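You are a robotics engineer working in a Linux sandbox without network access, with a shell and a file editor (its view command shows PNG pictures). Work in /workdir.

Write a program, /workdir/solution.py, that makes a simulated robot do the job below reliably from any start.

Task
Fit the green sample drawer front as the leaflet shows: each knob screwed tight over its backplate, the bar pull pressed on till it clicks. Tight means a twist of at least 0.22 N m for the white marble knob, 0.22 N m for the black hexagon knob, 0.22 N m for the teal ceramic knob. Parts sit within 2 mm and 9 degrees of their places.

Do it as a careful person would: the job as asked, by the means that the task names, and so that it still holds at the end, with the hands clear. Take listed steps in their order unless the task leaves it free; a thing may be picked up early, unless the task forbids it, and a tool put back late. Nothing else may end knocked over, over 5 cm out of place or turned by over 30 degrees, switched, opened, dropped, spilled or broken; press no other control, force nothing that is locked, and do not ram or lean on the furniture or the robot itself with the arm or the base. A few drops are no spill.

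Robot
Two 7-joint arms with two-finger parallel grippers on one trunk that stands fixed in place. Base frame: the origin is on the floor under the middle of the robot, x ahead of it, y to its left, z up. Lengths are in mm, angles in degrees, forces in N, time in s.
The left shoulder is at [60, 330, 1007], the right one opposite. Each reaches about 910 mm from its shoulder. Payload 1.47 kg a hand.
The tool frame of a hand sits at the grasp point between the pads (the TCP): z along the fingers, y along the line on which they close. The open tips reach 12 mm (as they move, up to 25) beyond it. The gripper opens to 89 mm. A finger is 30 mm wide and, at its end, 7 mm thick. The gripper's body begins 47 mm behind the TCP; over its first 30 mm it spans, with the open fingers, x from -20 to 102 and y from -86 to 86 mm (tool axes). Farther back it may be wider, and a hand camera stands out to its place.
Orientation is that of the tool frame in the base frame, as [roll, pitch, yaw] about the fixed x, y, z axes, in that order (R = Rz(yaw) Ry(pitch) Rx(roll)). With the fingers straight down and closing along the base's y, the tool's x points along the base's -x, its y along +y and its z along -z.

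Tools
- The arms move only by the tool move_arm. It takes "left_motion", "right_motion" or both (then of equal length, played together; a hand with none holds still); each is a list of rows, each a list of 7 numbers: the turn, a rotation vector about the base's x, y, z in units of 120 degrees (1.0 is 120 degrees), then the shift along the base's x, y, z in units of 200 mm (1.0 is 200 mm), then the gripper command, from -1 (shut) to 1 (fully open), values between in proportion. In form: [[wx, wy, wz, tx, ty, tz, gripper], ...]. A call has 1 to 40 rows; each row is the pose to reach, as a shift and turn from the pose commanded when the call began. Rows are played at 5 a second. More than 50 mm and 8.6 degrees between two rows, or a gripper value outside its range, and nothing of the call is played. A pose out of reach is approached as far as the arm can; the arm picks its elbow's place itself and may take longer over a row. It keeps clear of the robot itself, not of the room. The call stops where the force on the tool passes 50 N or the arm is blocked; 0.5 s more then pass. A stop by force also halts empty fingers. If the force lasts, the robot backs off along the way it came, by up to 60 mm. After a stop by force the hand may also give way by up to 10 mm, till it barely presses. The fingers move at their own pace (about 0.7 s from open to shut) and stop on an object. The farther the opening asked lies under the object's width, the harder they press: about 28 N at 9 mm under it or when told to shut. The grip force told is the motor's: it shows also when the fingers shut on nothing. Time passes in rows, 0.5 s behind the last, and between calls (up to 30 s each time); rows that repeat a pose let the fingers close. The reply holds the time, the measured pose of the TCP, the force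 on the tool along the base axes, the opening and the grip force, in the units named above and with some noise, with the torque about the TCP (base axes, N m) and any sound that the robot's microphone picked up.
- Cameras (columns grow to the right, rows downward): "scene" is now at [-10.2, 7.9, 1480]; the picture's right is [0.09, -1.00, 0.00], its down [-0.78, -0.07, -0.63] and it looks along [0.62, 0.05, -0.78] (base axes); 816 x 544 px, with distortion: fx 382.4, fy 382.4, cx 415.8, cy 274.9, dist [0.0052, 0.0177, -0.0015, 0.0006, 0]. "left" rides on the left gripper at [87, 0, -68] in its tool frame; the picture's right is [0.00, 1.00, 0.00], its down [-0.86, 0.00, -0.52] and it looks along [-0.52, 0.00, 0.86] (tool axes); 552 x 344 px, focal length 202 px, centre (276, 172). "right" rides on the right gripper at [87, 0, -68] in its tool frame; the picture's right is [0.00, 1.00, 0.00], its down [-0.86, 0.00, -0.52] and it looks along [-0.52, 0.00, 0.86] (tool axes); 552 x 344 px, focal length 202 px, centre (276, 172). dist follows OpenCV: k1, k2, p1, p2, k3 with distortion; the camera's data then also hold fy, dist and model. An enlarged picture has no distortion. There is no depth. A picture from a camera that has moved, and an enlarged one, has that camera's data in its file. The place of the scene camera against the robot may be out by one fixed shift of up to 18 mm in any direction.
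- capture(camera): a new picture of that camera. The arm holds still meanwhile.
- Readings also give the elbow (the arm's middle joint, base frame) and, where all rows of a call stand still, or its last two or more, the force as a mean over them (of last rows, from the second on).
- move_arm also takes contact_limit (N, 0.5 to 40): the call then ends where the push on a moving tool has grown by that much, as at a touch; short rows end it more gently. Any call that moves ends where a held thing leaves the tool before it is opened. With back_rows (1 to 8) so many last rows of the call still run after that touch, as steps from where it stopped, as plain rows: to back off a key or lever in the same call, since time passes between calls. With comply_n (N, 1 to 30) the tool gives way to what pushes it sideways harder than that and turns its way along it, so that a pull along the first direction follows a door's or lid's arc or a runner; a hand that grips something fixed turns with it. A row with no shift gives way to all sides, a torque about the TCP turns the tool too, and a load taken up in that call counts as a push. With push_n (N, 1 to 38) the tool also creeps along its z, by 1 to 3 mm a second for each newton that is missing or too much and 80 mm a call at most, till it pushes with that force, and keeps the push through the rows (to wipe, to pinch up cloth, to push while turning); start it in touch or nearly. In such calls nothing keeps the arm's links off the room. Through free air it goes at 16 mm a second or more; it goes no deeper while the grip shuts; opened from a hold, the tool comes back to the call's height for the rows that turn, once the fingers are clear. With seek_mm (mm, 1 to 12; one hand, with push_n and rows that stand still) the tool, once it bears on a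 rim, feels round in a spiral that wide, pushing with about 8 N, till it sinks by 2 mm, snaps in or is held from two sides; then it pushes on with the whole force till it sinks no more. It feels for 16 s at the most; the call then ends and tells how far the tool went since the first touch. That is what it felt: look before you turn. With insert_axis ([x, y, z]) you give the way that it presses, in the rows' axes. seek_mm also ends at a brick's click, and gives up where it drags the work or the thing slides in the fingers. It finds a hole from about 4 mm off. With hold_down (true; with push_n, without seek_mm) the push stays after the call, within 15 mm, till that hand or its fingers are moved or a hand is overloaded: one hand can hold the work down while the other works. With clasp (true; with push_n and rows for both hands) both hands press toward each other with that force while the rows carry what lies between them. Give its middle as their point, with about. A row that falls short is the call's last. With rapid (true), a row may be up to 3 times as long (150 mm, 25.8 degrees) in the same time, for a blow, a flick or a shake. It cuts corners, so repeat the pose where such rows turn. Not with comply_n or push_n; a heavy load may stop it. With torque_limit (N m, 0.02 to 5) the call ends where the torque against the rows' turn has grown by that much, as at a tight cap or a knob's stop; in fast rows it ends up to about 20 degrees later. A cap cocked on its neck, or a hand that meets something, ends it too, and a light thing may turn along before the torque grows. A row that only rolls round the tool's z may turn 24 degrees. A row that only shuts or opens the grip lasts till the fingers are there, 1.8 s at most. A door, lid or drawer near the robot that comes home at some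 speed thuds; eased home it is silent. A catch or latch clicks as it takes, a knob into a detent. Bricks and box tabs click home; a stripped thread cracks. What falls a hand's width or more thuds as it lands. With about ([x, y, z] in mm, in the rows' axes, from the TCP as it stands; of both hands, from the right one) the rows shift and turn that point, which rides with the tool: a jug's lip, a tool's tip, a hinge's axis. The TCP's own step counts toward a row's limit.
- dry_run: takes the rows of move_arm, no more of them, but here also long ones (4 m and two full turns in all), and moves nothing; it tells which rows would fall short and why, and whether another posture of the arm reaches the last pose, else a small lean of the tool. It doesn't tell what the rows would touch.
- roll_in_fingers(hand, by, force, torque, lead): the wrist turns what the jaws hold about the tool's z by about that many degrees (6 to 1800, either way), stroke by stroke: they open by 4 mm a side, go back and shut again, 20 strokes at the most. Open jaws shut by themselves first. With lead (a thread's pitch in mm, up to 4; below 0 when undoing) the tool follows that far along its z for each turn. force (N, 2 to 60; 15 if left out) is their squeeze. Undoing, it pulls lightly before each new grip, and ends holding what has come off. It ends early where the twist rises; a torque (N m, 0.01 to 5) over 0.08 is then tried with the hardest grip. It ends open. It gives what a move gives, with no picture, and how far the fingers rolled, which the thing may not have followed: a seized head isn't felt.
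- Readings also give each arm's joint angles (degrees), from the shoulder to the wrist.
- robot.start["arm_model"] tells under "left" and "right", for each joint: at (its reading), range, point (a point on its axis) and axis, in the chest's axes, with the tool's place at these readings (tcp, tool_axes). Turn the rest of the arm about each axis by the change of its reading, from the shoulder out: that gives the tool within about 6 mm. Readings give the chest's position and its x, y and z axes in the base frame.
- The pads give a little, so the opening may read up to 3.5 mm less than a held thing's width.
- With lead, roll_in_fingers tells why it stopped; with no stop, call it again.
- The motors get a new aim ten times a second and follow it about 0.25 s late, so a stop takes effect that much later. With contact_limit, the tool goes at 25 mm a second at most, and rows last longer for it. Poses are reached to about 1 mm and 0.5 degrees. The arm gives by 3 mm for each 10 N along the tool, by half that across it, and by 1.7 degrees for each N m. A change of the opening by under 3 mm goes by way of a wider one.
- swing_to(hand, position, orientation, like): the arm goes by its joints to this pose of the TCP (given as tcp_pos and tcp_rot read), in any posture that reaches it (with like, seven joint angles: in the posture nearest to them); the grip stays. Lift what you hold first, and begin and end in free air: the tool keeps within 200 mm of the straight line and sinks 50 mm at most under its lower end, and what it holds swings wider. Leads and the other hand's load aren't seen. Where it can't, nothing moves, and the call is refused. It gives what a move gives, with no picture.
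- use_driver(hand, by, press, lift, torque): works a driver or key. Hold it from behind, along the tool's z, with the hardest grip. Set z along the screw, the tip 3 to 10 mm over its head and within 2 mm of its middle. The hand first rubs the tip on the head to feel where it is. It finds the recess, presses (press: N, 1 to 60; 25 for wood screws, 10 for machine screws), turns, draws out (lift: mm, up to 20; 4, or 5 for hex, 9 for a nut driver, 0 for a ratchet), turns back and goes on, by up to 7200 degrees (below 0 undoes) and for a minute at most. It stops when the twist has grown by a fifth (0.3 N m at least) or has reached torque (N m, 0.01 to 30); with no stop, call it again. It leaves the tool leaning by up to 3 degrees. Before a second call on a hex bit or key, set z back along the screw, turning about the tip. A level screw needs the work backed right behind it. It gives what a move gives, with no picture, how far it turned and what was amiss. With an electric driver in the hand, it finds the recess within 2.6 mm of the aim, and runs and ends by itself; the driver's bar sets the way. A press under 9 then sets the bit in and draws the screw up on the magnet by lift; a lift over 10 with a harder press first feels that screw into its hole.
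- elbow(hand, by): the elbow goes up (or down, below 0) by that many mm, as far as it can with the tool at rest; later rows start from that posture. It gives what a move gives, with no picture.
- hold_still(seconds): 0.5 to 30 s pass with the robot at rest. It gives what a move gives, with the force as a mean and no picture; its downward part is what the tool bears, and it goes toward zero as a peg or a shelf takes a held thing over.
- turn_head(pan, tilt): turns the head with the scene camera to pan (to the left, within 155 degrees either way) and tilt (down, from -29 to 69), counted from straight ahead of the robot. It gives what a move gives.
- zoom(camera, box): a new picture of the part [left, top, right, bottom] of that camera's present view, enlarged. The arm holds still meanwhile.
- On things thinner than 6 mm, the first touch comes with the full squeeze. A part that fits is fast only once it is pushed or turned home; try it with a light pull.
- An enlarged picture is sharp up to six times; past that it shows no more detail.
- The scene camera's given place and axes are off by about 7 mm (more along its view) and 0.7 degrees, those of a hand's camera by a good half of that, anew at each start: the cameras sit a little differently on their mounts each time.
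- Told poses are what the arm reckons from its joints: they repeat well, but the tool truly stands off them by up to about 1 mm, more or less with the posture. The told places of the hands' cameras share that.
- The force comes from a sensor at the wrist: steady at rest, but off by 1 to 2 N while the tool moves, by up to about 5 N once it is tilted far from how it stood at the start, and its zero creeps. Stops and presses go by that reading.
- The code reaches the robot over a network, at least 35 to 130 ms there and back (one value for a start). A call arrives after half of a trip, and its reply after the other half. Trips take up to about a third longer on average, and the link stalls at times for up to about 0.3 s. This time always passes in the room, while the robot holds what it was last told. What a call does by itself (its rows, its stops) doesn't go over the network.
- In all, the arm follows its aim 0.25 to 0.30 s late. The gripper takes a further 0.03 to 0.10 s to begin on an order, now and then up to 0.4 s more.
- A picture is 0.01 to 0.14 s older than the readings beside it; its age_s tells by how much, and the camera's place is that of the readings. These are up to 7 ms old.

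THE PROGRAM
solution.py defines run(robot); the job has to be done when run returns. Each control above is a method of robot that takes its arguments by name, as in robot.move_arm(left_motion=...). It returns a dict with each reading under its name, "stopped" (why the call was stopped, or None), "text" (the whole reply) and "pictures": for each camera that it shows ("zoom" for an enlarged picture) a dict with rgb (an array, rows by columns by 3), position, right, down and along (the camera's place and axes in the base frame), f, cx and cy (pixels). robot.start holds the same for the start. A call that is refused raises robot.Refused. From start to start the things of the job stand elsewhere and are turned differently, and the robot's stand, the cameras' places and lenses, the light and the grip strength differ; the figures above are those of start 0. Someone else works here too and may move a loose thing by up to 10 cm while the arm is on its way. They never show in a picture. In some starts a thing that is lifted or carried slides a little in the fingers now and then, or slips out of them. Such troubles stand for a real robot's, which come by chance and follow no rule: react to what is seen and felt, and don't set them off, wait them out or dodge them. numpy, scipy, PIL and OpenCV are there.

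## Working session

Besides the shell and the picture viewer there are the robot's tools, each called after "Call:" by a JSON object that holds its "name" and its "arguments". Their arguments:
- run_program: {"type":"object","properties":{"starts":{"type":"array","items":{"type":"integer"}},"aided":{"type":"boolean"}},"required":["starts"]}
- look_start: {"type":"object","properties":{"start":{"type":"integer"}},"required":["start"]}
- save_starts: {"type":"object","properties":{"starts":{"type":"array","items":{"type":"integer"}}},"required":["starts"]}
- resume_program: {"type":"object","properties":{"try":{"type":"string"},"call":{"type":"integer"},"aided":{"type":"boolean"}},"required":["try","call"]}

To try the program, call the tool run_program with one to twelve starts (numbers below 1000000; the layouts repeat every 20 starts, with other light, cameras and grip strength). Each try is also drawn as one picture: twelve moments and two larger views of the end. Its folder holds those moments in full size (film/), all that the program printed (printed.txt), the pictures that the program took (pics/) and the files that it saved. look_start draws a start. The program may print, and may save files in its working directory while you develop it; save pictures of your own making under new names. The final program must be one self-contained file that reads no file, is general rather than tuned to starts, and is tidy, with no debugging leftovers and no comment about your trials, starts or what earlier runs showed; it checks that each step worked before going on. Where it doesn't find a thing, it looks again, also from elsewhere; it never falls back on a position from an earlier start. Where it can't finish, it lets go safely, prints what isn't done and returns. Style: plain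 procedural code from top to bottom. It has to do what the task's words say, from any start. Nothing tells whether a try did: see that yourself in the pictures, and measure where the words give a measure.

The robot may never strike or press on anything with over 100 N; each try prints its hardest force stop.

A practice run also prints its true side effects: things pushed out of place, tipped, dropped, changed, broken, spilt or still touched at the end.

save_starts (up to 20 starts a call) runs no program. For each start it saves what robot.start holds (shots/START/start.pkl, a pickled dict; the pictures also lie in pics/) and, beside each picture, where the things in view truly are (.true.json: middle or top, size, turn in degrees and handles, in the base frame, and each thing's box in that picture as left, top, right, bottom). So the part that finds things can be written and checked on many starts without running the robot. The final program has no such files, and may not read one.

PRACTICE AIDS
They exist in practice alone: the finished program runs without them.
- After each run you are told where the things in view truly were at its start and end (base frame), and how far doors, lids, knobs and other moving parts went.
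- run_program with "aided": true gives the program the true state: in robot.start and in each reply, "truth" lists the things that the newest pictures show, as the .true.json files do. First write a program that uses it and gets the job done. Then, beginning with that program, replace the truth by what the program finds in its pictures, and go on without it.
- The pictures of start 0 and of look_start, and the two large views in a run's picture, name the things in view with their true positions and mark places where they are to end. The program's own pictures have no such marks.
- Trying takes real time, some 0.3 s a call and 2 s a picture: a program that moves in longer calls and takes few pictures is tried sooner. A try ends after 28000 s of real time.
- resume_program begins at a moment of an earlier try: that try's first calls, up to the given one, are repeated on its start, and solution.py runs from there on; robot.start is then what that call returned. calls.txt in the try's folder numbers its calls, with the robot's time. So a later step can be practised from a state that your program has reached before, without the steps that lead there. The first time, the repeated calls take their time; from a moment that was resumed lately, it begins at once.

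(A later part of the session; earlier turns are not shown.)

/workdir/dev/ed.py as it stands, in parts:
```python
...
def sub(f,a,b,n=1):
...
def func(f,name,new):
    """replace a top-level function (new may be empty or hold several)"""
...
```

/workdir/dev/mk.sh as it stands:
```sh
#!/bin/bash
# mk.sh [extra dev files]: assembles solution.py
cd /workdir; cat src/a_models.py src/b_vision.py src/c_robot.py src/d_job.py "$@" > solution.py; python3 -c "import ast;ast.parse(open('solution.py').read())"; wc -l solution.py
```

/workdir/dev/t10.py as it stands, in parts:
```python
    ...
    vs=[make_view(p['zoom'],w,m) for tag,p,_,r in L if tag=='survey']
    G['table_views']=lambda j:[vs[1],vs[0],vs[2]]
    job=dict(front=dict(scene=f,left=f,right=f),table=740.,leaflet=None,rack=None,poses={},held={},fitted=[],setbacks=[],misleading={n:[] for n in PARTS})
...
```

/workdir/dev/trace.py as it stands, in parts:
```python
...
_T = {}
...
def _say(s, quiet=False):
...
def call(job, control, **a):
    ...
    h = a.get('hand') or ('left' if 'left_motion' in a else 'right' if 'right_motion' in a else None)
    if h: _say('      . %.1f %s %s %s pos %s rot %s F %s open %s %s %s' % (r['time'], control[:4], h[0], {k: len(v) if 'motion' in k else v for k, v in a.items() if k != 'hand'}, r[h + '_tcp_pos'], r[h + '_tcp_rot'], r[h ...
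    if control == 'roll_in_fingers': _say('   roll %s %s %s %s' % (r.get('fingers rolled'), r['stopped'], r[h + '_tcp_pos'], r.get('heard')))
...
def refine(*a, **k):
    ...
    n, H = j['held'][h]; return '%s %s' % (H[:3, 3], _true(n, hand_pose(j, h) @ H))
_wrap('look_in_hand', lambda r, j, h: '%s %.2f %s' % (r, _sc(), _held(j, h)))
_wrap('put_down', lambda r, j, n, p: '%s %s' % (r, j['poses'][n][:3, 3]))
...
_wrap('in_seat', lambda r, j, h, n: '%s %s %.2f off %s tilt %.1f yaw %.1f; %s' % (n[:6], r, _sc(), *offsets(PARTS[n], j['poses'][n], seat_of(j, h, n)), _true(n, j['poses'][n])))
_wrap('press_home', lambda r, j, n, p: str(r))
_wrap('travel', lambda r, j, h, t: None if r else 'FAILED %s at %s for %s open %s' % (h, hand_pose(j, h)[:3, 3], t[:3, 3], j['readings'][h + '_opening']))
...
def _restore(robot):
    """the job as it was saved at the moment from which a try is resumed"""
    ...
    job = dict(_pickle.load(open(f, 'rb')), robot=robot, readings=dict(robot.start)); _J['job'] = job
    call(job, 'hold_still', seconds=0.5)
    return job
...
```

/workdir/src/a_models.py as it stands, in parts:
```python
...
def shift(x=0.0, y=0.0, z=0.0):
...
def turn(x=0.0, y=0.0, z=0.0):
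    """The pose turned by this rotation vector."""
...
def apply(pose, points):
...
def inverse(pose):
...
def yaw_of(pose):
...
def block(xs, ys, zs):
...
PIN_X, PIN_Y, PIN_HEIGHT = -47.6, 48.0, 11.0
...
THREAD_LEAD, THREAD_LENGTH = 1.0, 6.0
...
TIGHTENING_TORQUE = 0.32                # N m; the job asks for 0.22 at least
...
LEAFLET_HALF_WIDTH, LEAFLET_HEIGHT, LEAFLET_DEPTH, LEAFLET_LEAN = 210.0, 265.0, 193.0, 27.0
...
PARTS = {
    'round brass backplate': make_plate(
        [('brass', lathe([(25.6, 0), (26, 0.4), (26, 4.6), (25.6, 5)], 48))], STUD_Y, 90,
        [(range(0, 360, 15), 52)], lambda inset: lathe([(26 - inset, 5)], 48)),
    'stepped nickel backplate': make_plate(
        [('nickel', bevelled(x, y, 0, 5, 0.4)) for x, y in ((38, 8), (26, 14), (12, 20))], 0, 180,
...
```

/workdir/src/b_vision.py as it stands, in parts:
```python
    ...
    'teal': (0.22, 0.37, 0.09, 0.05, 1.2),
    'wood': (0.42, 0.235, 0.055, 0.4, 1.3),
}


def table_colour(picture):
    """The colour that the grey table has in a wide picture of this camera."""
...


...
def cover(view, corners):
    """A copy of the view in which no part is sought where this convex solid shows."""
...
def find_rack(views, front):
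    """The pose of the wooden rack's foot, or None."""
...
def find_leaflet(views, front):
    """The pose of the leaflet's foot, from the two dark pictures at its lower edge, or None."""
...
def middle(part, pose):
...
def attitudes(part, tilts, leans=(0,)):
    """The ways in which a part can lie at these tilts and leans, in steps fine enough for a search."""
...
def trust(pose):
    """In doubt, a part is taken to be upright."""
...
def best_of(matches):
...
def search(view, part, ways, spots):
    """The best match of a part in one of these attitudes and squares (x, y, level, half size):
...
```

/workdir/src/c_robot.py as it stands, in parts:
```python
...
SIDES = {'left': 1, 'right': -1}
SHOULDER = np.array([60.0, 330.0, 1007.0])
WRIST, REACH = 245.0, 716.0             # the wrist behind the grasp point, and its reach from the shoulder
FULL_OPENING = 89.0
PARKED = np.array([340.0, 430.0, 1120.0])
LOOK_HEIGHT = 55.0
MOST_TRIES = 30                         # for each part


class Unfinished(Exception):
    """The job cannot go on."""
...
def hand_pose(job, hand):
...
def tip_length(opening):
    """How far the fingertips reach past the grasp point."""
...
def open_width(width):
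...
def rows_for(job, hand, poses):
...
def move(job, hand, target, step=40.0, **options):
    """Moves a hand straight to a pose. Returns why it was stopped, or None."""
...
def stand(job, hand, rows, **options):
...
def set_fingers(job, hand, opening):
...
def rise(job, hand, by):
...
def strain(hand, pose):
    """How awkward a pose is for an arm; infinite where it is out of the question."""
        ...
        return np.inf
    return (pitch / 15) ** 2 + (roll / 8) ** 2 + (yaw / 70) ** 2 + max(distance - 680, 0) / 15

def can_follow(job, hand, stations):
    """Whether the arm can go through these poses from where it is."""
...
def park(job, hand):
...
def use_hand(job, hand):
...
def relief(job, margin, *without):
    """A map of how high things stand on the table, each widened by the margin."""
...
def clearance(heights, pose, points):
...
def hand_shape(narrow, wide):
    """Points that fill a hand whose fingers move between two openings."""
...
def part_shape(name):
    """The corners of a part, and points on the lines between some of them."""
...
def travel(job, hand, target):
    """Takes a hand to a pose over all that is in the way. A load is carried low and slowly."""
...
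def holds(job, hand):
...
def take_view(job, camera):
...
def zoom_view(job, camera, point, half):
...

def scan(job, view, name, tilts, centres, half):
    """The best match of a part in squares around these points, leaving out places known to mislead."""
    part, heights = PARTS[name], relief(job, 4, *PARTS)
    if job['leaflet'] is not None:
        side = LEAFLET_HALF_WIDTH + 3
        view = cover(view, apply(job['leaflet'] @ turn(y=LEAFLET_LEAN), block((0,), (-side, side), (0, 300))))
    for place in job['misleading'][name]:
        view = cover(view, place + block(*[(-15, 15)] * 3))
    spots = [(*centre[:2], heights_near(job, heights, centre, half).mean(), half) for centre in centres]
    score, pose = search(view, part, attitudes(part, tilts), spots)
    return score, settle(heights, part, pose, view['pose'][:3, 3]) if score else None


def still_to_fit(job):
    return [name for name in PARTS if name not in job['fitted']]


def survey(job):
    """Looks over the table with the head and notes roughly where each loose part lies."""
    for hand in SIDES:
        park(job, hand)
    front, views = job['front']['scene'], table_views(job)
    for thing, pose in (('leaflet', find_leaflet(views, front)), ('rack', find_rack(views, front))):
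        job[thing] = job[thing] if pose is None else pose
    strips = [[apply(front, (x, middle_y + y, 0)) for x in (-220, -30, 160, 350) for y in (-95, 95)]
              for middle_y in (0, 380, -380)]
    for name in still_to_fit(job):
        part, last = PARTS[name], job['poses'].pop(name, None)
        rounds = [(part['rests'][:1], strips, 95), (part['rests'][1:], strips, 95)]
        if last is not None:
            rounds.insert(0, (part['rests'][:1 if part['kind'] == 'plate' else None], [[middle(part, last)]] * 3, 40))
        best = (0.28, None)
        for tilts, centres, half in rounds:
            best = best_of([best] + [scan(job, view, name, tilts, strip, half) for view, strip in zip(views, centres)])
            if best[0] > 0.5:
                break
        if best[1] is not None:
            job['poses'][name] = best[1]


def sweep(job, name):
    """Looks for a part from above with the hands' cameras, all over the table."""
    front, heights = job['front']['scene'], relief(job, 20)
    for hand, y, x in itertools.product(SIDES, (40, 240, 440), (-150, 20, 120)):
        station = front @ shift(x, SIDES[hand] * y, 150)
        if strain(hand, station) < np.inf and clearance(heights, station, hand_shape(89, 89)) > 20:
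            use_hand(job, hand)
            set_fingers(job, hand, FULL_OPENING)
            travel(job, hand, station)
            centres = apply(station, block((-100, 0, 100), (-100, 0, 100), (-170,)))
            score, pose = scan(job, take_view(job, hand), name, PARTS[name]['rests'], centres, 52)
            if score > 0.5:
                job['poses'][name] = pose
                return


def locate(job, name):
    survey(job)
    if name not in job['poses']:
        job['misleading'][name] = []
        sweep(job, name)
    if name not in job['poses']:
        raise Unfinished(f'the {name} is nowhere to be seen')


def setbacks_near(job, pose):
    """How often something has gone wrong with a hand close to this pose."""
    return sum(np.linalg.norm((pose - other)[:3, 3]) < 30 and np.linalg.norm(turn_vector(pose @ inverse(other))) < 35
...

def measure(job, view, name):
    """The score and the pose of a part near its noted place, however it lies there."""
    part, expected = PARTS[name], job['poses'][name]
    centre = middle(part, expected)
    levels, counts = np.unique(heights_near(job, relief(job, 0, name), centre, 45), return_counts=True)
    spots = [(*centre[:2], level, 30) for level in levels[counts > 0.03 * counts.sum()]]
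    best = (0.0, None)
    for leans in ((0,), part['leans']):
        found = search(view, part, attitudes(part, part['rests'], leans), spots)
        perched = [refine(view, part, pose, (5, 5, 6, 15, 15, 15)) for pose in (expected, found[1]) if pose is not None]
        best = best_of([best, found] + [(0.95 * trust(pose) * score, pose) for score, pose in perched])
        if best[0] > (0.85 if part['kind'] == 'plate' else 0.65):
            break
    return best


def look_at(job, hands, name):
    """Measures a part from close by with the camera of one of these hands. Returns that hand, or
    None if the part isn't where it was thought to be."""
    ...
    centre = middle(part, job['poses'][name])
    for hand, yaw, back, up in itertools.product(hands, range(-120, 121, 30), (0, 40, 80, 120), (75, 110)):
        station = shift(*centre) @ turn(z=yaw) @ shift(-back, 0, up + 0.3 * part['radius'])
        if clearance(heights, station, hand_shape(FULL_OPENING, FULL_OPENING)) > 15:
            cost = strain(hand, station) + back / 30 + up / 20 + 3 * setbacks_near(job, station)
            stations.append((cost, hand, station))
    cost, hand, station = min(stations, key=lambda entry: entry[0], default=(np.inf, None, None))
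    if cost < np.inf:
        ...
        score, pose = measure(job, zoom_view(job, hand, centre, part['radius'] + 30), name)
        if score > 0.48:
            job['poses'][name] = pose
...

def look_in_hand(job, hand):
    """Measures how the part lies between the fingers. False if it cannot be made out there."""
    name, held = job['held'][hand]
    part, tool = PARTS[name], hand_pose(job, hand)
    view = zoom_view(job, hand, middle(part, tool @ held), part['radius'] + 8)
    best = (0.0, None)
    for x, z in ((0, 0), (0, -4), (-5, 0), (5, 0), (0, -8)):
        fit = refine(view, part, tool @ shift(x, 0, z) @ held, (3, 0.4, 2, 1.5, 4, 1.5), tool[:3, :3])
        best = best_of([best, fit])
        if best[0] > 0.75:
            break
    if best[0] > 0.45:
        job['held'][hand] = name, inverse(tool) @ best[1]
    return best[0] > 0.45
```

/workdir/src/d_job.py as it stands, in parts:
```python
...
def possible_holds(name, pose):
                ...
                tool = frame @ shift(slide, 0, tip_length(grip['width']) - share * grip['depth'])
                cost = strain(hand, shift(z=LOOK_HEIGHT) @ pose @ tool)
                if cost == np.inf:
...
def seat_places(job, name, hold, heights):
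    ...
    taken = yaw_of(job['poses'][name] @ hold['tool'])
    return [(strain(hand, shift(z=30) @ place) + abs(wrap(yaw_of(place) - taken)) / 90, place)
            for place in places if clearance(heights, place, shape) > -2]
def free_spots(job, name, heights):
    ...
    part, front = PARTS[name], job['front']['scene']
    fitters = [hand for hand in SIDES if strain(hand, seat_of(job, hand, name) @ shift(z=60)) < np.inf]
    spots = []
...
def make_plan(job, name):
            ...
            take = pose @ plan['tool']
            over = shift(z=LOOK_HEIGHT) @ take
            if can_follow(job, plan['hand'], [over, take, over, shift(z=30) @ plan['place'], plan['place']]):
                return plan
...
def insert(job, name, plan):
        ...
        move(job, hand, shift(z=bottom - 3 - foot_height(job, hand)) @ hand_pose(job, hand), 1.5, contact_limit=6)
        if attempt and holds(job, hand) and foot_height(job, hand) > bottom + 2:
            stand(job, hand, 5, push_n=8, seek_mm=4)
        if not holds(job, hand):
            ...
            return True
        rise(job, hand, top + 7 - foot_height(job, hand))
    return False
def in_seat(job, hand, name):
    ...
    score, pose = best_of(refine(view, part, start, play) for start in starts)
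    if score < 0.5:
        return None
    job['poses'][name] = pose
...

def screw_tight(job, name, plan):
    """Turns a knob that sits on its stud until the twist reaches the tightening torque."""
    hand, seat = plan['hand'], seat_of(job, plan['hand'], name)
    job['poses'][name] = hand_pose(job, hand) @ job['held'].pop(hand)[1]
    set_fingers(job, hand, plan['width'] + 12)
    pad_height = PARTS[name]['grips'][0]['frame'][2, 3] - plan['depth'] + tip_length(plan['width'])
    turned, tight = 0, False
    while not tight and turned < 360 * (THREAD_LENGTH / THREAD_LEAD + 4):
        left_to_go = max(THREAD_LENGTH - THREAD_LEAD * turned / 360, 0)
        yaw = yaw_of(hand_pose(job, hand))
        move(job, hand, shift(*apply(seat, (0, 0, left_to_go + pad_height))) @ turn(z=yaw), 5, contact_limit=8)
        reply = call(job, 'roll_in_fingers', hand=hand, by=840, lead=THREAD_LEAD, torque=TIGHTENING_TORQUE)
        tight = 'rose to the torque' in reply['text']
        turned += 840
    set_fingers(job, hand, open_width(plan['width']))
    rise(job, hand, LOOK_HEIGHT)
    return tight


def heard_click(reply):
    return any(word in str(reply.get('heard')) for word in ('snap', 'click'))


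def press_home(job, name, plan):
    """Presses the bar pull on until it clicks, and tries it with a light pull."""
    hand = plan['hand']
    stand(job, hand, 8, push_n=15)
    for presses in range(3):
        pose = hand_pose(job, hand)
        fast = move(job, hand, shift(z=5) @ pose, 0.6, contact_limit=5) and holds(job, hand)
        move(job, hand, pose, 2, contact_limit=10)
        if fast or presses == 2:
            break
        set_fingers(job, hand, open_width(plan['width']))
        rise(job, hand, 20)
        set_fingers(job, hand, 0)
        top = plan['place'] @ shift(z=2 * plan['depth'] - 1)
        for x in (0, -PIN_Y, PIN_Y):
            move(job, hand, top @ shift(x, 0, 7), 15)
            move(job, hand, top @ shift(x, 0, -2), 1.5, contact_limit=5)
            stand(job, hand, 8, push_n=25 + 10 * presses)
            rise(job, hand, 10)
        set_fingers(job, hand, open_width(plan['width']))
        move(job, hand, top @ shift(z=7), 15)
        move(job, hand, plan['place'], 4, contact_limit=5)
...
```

```bash
cd /workdir && cat > /tmp/e.py <<'EOF'
import sys; sys.path.insert(0,'/workdir/dev')
from ed import *
sub(C,"WRIST, REACH = 245.0, 716.0 ","WRIST, REACH = 245.0, 722.5 ")
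sub(C,"max(distance - 680, 0) / 15","(max(distance - 660, 0) / 30) ** 2")
func(C,'table_views','''
def table_views(job, x=40):
    """Three views of the head across the table: its middle, its left and its right."""
    return [zoom_view(job, 'scene', apply(job['front']['scene'], (x, y, 0)), 240) for y in STRIPS]
''')
sub(C,"LOOK_HEIGHT = 55.0\n","LOOK_HEIGHT = 55.0\nSTRIPS = (0, 380, -380)                 # of the table, from the middle of the drawer front\n")
func(C,'scan','''
def scan(job, view, name, tilts, centres, half):
    """The best match of a part in squares around these points. The leaflet's pictures are left out,
    and so are places that have misled twice."""
    part, heights, misleading = PARTS[name], relief(job, 4, *PARTS), job['misleading'][name]
    if job['leaflet'] is not None:
        side = LEAFLET_HALF_WIDTH + 3
        view = cover(view, apply(job['leaflet'] @ turn(y=LEAFLET_LEAN), block((0,), (-side, side), (45, 300))))
    for place, other in itertools.combinations(misleading, 2):
        if np.linalg.norm(place - other) < 25:
            view = cover(view, place + block(*[(-15, 15)] * 3))
    spots = [(*centre[:2], heights_near(job, heights, centre, half).mean(), half) for centre in centres]
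    score, pose = search(view, part, attitudes(part, tilts), spots)
    return score, settle(heights, part, pose, view['pose'][:3, 3]) if score else None
''')
func(C,'survey','''
def survey(job):
    """Looks over the table with the head and notes roughly where each loose part lies."""
    for hand in SIDES:
        park(job, hand)
    front, views = job['front']['scene'], functools.lru_cache(None)(functools.partial(table_views, job))
    for thing, pose in (('leaflet', find_leaflet(views(40), front)), ('rack', find_rack(views(40), front))):
        job[thing] = job[thing] if pose is None else pose
    far, near = ([apply(front, block(xs, (y - 95, y + 95), (0,))) for y in STRIPS] for xs in ((-100, 90, 280), (-280,)))
    for name in still_to_fit(job):
        part, last = PARTS[name], job['poses'].pop(name, None)
        rounds = [(40, part['rests'][:1], far, 95), (40, part['rests'][1:], far, 95), (-230, part['rests'], near, 95)]
        if last is not None:
            tilts = part['rests'][:1] if part['kind'] == 'plate' else part['rests']
            rounds.insert(0, (40, tilts, [[middle(part, last)]] * 3, 40))
        best = (FAINT, None)
        for x, tilts, strips, half in rounds:
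            best = best_of([best] + [scan(job, view, name, tilts, strip, half) for view, strip in zip(views(x), strips)])
            if best[0] > CLEAR:
                break
        if best[1] is not None:
            job['poses'][name] = best[1]
''')
func(C,'sweep','''
def sweep(job, name):
    """Looks for a part from above with the hands' cameras, all over the table."""
    front, heights, best = job['front']['scene'], relief(job, 20), (FAINT, None)
    for hand, y, x in itertools.product(SIDES, (90, 290, 490), (-200, -20, 160)):
        aim = front @ shift(x, SIDES[hand] * y)
        stations = [aim @ turn(z=yaw) @ turn(y=-lean) @ shift(0, 0, 130) for yaw in (0, -50, 50) for lean in (25, 40)]
        stations = [station for station in stations if strain(hand, station) < np.inf
                    and clearance(heights, station, hand_shape(FULL_OPENING, FULL_OPENING)) > 20]
        if stations and best[0] < CLEAR:
            use_hand(job, hand)
            set_fingers(job, hand, FULL_OPENING)
            travel(job, hand, stations[0])
            centres = apply(aim, block((-110, 0, 110), (-110, 0, 110), (0,)))
            best = best_of([best, scan(job, take_view(job, hand), name, PARTS[name]['rests'], centres, 56)])
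    if best[1] is not None:
        job['poses'][name] = best[1]
''')
func(C,'locate','''
def locate(job, name):
    """Looks for a part with the head, then with the hands, then once more where it was given up."""
    for look in (survey, functools.partial(sweep, name=name), survey):
        look(job)
        if name in job['poses']:
            return
        if look is not survey:
            job['misleading'][name] = []
    raise Unfinished(f'the {name} is nowhere to be seen')
''')
func(C,'measure','''
def measure(job, view, name):
    """The score and the pose of a part near its noted place, however it lies there."""
    part, expected, heights = PARTS[name], job['poses'][name], relief(job, 0, name)
    centre = middle(part, expected)
    levels, counts = np.unique(heights_near(job, heights, centre, 45), return_counts=True)
    spots = [(*centre[:2], level, 30) for level in levels[counts > 0.03 * counts.sum()]]
    matches = []
    for leans in ((0,), part['leans']):
        found = search(view, part, attitudes(part, part['rests'], leans), spots)
        for start in [expected] + [found[1]] * (found[1] is not None):
            score, pose = refine(view, part, start, (5, 5, 6, 15, 15, 15))
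            borne = abs(clearance(heights, pose, part_shape(name))) < 2.5
            matches += [found, (score * trust(pose) * (0.97 if borne else 0.85), pose)]
        if best_of(matches)[0] > (0.85 if part['kind'] == 'plate' else 0.65):
            break
    return best_of(matches)
''')
sub(C,"""    for hand, yaw, back, up in itertools.product(hands, range(-120, 121, 30), (0, 40, 80, 120), (75, 110)):
        station = shift(*centre) @ turn(z=yaw) @ shift(-back, 0, up + 0.3 * part['radius'])
        if clearance(heights, station, hand_shape(FULL_OPENING, FULL_OPENING)) > 15:
            cost = strain(hand, station) + back / 30 + up / 20 + 3 * setbacks_near(job, station)
            stations.append((cost, hand, station))
""","""    for hand, yaw, lean, back, up in itertools.product(hands, range(-120, 121, 30), (0, 15, 30, 45), (0, 35), (75, 115)):
        station = shift(*centre) @ turn(z=yaw) @ turn(y=-lean) @ shift(-back, 0, up + 0.3 * part['radius'])
        if clearance(heights, station, hand_shape(FULL_OPENING, FULL_OPENING)) > 15:
            cost = strain(hand, station) + back / 30 + up / 20 + 4 * setbacks_near(job, station)
            stations.append((cost, hand, station))
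""")
sub(C,"        if score > 0.48:","        if score > CLEAR:")
sub(B,"""def table_colour(""","""def table_colour(""")
sub(B,"""    'wood': (0.42, 0.235, 0.055, 0.4, 1.3),
}
""","""    'wood': (0.42, 0.235, 0.055, 0.4, 1.3),
}
FAINT, CLEAR = 0.28, 0.5                # scores of a match that is worth a closer look, and of a sure one
""")
func(C,'look_in_hand','''
def look_in_hand(job, hand):
    """Measures how the part has shifted and turned between the fingers, if it can be made out."""
    name, held = job['held'][hand]
    part, tool = PARTS[name], hand_pose(job, hand)
    view = zoom_view(job, hand, middle(part, tool @ held), part['radius'] + 8)
    best = (0.9 * CLEAR, tool @ held)
    for x, z in ((0, 0), (0, -4), (-5, 0), (5, 0), (0, -8)):
        best = best_of([best, refine(view, part, tool @ shift(x, 0, z) @ held, (3, 0.4, 2, 1.5, 4, 1.5), tool[:3, :3])])
        if best[0] > 0.75:
            break
    seen = inverse(tool) @ best[1]
    job['held'][hand] = name, shift(y=(middle(part, held) - middle(part, seen))[1]) @ seen
''')

sub(D,"cost = strain(hand, shift(z=LOOK_HEIGHT) @ pose @ tool)","cost = strain(hand, shift(z=30) @ pose @ tool)")
sub(D,"return [(strain(hand, shift(z=30) @ place) + abs(","return [(strain(hand, shift(z=15) @ place) + abs(")
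sub(D,"strain(hand, seat_of(job, hand, name) @ shift(z=60))","strain(hand, seat_of(job, hand, name) @ shift(z=55))")
sub(D,"""            over = shift(z=LOOK_HEIGHT) @ take
            if can_follow(job, plan['hand'], [over, take, over, shift(z=30) @ plan['place'], plan['place']]):""",
"""            over = shift(z=35) @ take
            if can_follow(job, plan['hand'], [over, take, over, shift(z=20) @ plan['place'], plan['place']]):""")
sub(D,"""        if attempt and holds(job, hand) and foot_height(job, hand) > bottom + 2:
""","""        if holds(job, hand):
            stand(job, hand, 5, push_n=5)
        if attempt and holds(job, hand) and foot_height(job, hand) > bottom + 2:
""")
sub(D,"rise(job, hand, top + 7 - foot_height(job, hand))","rise(job, hand, top + 10 - foot_height(job, hand))")
sub(D,"    if score < 0.5:\n        return None","    if score < CLEAR:\n        return None")
func(D,'screw_tight','''
def screw_tight(job, name, plan):
    """Turns a knob that sits on its stud until the twist reaches the tightening torque. The thread
    is started before the fingers first open."""
    hand, seat = plan['hand'], seat_of(job, plan['hand'], name)
    job['poses'][name] = hand_pose(job, hand) @ job['held'].pop(hand)[1]
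    axis = shift(*job['poses'][name][:3, 3])
    stroke = [axis @ turn(z=-angle) @ inverse(axis) @ hand_pose(job, hand) for angle in range(6, 61, 6)]
    call(job, 'move_arm', **rows_for(job, hand, stroke), torque_limit=0.15)
    set_fingers(job, hand, plan['width'] + 12)
    pad_height = PARTS[name]['grips'][0]['frame'][2, 3] - plan['depth'] + tip_length(plan['width'])
    for turned in range(0, int(360 * (THREAD_LENGTH / THREAD_LEAD + 4)), 840):
        left_to_go = max(THREAD_LENGTH - THREAD_LEAD * turned / 360, 0)
        yaw = yaw_of(hand_pose(job, hand))
        move(job, hand, shift(*apply(seat, (0, 0, left_to_go + pad_height))) @ turn(z=yaw), 5, contact_limit=8)
        stopped = call(job, 'roll_in_fingers', hand=hand, by=840, lead=THREAD_LEAD, torque=TIGHTENING_TORQUE)['stopped']
        if stopped:
            break
    set_fingers(job, hand, open_width(plan['width']))
    rise(job, hand, LOOK_HEIGHT)
    return 'rose to the torque' in str(stopped)
''')
func(D,'heard_click','')
func(D,'press_home','''
def press_home(job, name, plan):
    """Presses the bar pull on until it clicks, and tries it with a light pull. If it isn't fast
    then, it is pressed harder with the fingertips, and has to be tried again."""
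    hand, start = plan['hand'], hand_pose(job, plan['hand'])
    stand(job, hand, 8, push_n=15)
    fast = move(job, hand, shift(z=15) @ hand_pose(job, hand), 0.7, contact_limit=5) and holds(job, hand)
    if not fast:
        move(job, hand, shift(z=-2) @ start, 1.5, contact_limit=6)
    let_go(job, hand)
    if not fast:
        top = plan['place'] @ inverse(plan['tool']) @ shift(z=PARTS[name]['height'] + tip_length(0))
        top[:3, :3] = plan['place'][:3, :3]
        set_fingers(job, hand, 0)
        move(job, hand, shift(z=PIN_HEIGHT + 5) @ top, 15, contact_limit=5)
        move(job, hand, shift(z=-3) @ top, 1.5, contact_limit=5)
        if hand_pose(job, hand)[2, 3] < top[2, 3] + PIN_HEIGHT - 3:
            stand(job, hand, 8, push_n=28)
        rise(job, hand, LOOK_HEIGHT)
    return bool(fast)
''')
sub('/workdir/dev/trace.py',"(r['stopped'] or '')[:70], r.get('heard') or ''), True)","(r['stopped'] or '')[:70], (r.get('heard') or '') + (' SHORT ' + str(r[h + '_joint angles']) if 'short' in r['text'] else '')), True)")
EOF
python3 /tmp/e.py; cat > dev/x2.py <<'EOF'

_RESUME = '012_start4'
def run(robot):
    job = _restore(robot); h = 'left'; name = 'white marble knob'
    job['opening'][h] = 0
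    c = apply(seat_of(job, h, name), (0, 0, 20))
    def show(tag):
        zoom_view(job, h, c, 45); t = _T[name]; _say('%s %s %s %s' % (tag, t['centre'], t['foot_top_z'], t['tilt']))
    show('held')
    job['opening'][h] = 46; stand(job, h, 3); show('open')
    call(job, 'hold_still', seconds=1); show('later')
    print(' ' * 2500)
EOF
ls runs/012_start4/job_*; sed -i "s/^    f = min(glob.glob('\/workdir\/runs\/%s\/job_\*.pkl' % _RESUME).*/    f = max(f for f in glob.glob('\/workdir\/runs\/%s\/job_*.pkl' % _RESUME) if float(f[-11:-4]) <= robot.start['time'] + 0.3)/; s/^    call(job, 'hold_still', seconds=0.5)$/    job['readings'].update(robot.start)/" dev/trace.py; dev/mk.sh dev/trace.py dev/x2.py
```

```text
runs/012_start4/job_00089.5.pkl
runs/012_start4/job_00123.5.pkl
runs/012_start4/job_00190.3.pkl
runs/012_start4/job_00274.4.pkl
runs/012_start4/job_00315.7.pkl
runs/012_start4/job_00345.7.pkl
runs/012_start4/job_00383.7.pkl
runs/012_start4/job_00447.2.pkl
1470 solution.py
```

Call:
{"name": "resume_program", "arguments": {"try": "012_start4", "call": 239, "aided": true}}

```text
start 4: the program ran to its end; ended at 419 s after 5 calls; force stops 0; side effects: none; picture: runs/014_start4/film.png
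truly, at the start (base frame, mm): round brass backplate middle [660.0, 353.0, 757.0], turned -90.0 degrees; stepped nickel backplate middle [664.0, 495.0, 757.0], turned -91.0 degrees; copper octagon backplate middle [661.0, 430.0, 757.0], turned -91.0 degrees; white marble knob middle [718.0, -241.0, 755.0], turned -156.0 degrees; black hexagon knob middle [588.0, -397.0, 756.0], turned -62.0 degrees; teal ceramic knob middle [574.0, -192.0, 756.0], turned -123.0 degrees; brass bar pull middle [483.0, -101.0, 756.0], turned -77.0 degrees; sample drawer front middle [615.0, 100.0, 761.0], turned -90.0 degrees
truly, at the end (base frame, mm): round brass backplate middle [649.0, 214.0, 766.0], turned -90.0 degrees; stepped nickel backplate middle [649.0, 99.0, 766.0], turned 90.0 degrees; copper octagon backplate middle [649.0, -15.0, 766.0], turned -90.0 degrees; white marble knob middle [649.0, 214.0, 790.0], turned -122.0 degrees; black hexagon knob middle [588.0, -397.0, 756.0], turned -62.0 degrees; teal ceramic knob middle [574.0, -192.0, 756.0], turned -123.0 degrees; brass bar pull middle [483.0, -101.0, 756.0], turned -77.0 degrees; sample drawer front middle [616.0, 99.0, 761.0], turned -90.0 degrees; leaflet middle [920.0, 114.0, 873.0], turned -95.0 degrees
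```

```bash
cd /workdir; cat dev/mk.sh; wc -l src/*.py; cat src/a_models.py
```

```text
#!/bin/bash
# mk.sh [extra dev files]: assembles solution.py
cd /workdir; cat src/a_models.py src/b_vision.py src/c_robot.py src/d_job.py "$@" > solution.py; python3 -c "import ast;ast.parse(open('solution.py').read())"; wc -l solution.py
  160 src/a_models.py
  382 src/b_vision.py
  455 src/c_robot.py
  384 src/d_job.py
 1381 total
"""Fits the green sample drawer front: three backplates, three knobs and the bar pull.

Lengths are in mm and angles in degrees. A pose is a 4 x 4 matrix. The drawer front's own frame
lies in the middle of its face, x away from the robot; a part's lies in the middle of its foot.
"""
import functools
import itertools

import cv2
import numpy as np
from scipy import ndimage
from scipy.optimize import least_squares
from scipy.spatial import ConvexHull
from scipy.spatial.transform import Rotation


# ---------------------------------------------------------------- geometry

def shift(x=0.0, y=0.0, z=0.0):
    pose = np.eye(4)
    pose[:3, 3] = x, y, z
    return pose


def turn(x=0.0, y=0.0, z=0.0):
    """The pose turned by this rotation vector."""
    pose = np.eye(4)
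    pose[:3, :3] = cv2.Rodrigues(np.radians([x, y, z]))[0]
    return pose


def apply(pose, points):
    return np.asarray(points, float) @ pose[:3, :3].T + pose[:3, 3]


def inverse(pose):
    return np.linalg.inv(pose)


def wrap(angle, period=360.0):
    return (angle + period / 2) % period - period / 2


def yaw_of(pose):
    return np.degrees(np.arctan2(-pose[0, 1], pose[1, 1]))


def tilt_of(pose):
    return np.degrees(np.arccos(np.clip(pose[2, 2], -1, 1)))


def lathe(profile, sides=32, phase=0.0, y=0.0):
    """The corners of a solid of revolution with this (radius, height) profile."""
    angles = np.radians(phase + np.arange(sides) * 360 / sides)
    return np.array([(r * np.cos(a), y + r * np.sin(a), z) for r, z in profile for a in angles])


def block(xs, ys, zs):
    return np.array(list(itertools.product(xs, ys, zs)), float)


def bevelled(x, y, low, high, bevel):
    return np.vstack([block((dx - x, x - dx), (dy - y, y - dy), (low + dz, high - dz))
                      for dx, dy, dz in bevel * (1 - np.eye(3))])


def stepped_line(inset):
    """The line that follows the edge of the nickel plate."""
    corner = np.array([(38, 8), (26, 8), (26, 14), (12, 14), (12, 20)]) - inset
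    half = np.vstack([corner, corner[::-1] * (-1, 1)])
    return np.c_[np.vstack([half, -half]), np.full(20, 5.0)]


# ---------------------------------------------------------------- the things of the job

FRONT = np.array([85.0, 180.0])         # half sizes of the drawer front
BORDER = np.array([77.6, 172.6])        # half sizes of the gold line on it
FRONT_HEIGHT = 24.0                     # of its face over the table
TALLEST_PART = 33.0
STUD_X, STUD_Y, STUD_HEIGHT = 33.4, 115.0, 16.0
PIN_X, PIN_Y, PIN_HEIGHT = -47.6, 48.0, 11.0
OCTAGON = 1 / np.cos(np.pi / 8)
THREAD_LEAD, THREAD_LENGTH = 1.0, 6.0
THREAD_EXTRA_TURN = 26.0                # a knob is tight this far past whole turns
TIGHTENING_TORQUE = 0.32                # N m; the job asks for 0.22 at least
RACK = np.array([50.0, 100.0])          # half sizes of the rack on which the backplates lie
LEAFLET_HALF_WIDTH, LEAFLET_HEIGHT, LEAFLET_DEPTH, LEAFLET_LEAN = 210.0, 265.0, 193.0, 27.0
LEAFLET_PICTURES = np.array([(23.0, -101.0, 45.3), (25.0, 101.0, 49.3)])    # the dark ones, from its foot

# The top faces of the drawer front with its studs, pins and jig, and those of the rack.
FRONT_TOPS = [block(*np.c_[-FRONT, FRONT], (0,)), block((-100, 100), (-195, 195), (-22,))]
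FRONT_TOPS += [block((x, 100), (y, 195), (-10,)) * (*corner, 1)
               for x, y in ((51, 180), (85, 138)) for corner in itertools.product((-1, 1), repeat=2)]
FRONT_TOPS += [lathe([(5, STUD_HEIGHT)], 8) + (STUD_X, y, 0) for y in (-STUD_Y, 0, STUD_Y)]
FRONT_TOPS += [lathe([(3, PIN_HEIGHT)], 8) + (PIN_X, y, 0) for y in (-PIN_Y, PIN_Y)]
RACK_TOPS = [block(*np.c_[-RACK, RACK], (5,))] + [block((-22, 22), (y - 10, y + 10), (15,)) for y in (-72, 0, 72)]


def make_grips(point, directions, width, depth, spare=False):
    """Ways to hold a part. Each has a frame at the point between the pads, whose y is the line of
    closing, and tells how far the tips reach past that point. A spare one is not for fitting."""
    return [dict(frame=shift(*point) @ turn(z=direction - 90), width=width, depth=depth, spare=spare)
            for direction in directions]


def make_part(kind, solids, seat, period, grips, rests, leans, lines=()):
    """solids: (material, corners of a convex piece); seat: its place on the drawer front;
    period: of its symmetry (0 if round); rests: the tilts at which it can lie; leans: further
    tilts where it lies against something; lines: its inlay."""
    corners = np.vstack([c for _, c in solids])
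    return dict(kind=kind, solids=solids, seat=shift(*seat), period=period, grips=grips, rests=rests,
                leans=leans, lines=lines, corners=corners, height=corners[:, 2].max(),
                radius=np.hypot(corners[:, 0], corners[:, 1]).max(),
                faces=[np.unique(ConvexHull(c).equations.round(5), axis=0) for _, c in solids])


def make_plate(solids, y, period, holds, inlay):
    grips = [grip for directions, width in holds for grip in make_grips((0, 0, 2.5), directions, width, 1.8)]
    hole = lathe([(7.5, 5)], 4, 45)
    return make_part('plate', solids, (STUD_X, y, 0), period, grips, (0, 180), (20, 42, 66),
                     [hole, inlay(2.4), inlay(3.4)])


def make_knob(material, head, y, period, width):
    grips = make_grips((0, 0, 22), range(0, 360, period or 15), width, 9)
    if period:
        grips += make_grips((0, 0, 22), range(period // 2, 360, period), 36, 9, spare=True)
    grips += [dict(frame=shift(z=16) @ turn(x=side), width=33, depth=9, spare=True) for side in (-90, 90)]
    solids = [(material, head), ('brass', lathe([(11, 0), (11, 14)]))]
    return make_part('knob', solids, (STUD_X, y, 5), period, grips, (0, 70, 90, 180), (30,))


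def make_bar():
    solids = [('brass', bevelled(7, 65, 22, 33, 0.85))]
    grips = make_grips((0, 0, 27.5), (0, 180), 14, 6.5)
    for y in (-PIN_Y, PIN_Y):
        solids += [('brass', lathe(leg, 16, 0, y)) for leg in ([(8, 0), (8, 12), (5.5, 16)], [(5.5, 16), (5.5, 22)])]
        grips += make_grips((0, y, 7), (90, 270), 16, 5, spare=True)
    return make_part('bar', solids, (PIN_X, 0, 0), 180, grips, (0, 93, 180), (15, 35))


# In the order of the leaflet's steps.
PARTS = {
    'round brass backplate': make_plate(
        [('brass', lathe([(25.6, 0), (26, 0.4), (26, 4.6), (25.6, 5)], 48))], STUD_Y, 90,
        [(range(0, 360, 15), 52)], lambda inset: lathe([(26 - inset, 5)], 48)),
    'stepped nickel backplate': make_plate(
        [('nickel', bevelled(x, y, 0, 5, 0.4)) for x, y in ((38, 8), (26, 14), (12, 20))], 0, 180,
        [((90, 270), 40), ((0, 180), 76)], stepped_line),
    'copper octagon backplate': make_plate(
        [('copper', lathe([(25 * OCTAGON, 0.2), (25 * OCTAGON, 4.8)], 8, 22.5))], -STUD_Y, 90,
        [(range(0, 360, 45), 50)], lambda inset: lathe([((25 - inset) * OCTAGON, 5)], 8, 22.5)),
    'white marble knob': make_knob(
        'white', lathe([(15.6, 14), (17, 15.4), (17, 29.5), (16.5, 30.5), (15.5, 31)]), STUD_Y, 0, 34),
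    'black hexagon knob': make_knob(
        'black', lathe([(17, 14), (18.5, 15.1), (18.5, 29.1), (14.2, 32)], 6), 0, 60, 32),
    'teal ceramic knob': make_knob(
        'teal', lathe([(12, 14), (15.8, 14.8), (17.25, 16.4), (17.25, 26.4), (16.1, 28), (9, 33)]), -STUD_Y, 0, 34.5),
    'bar pull': make_bar(),
}
```

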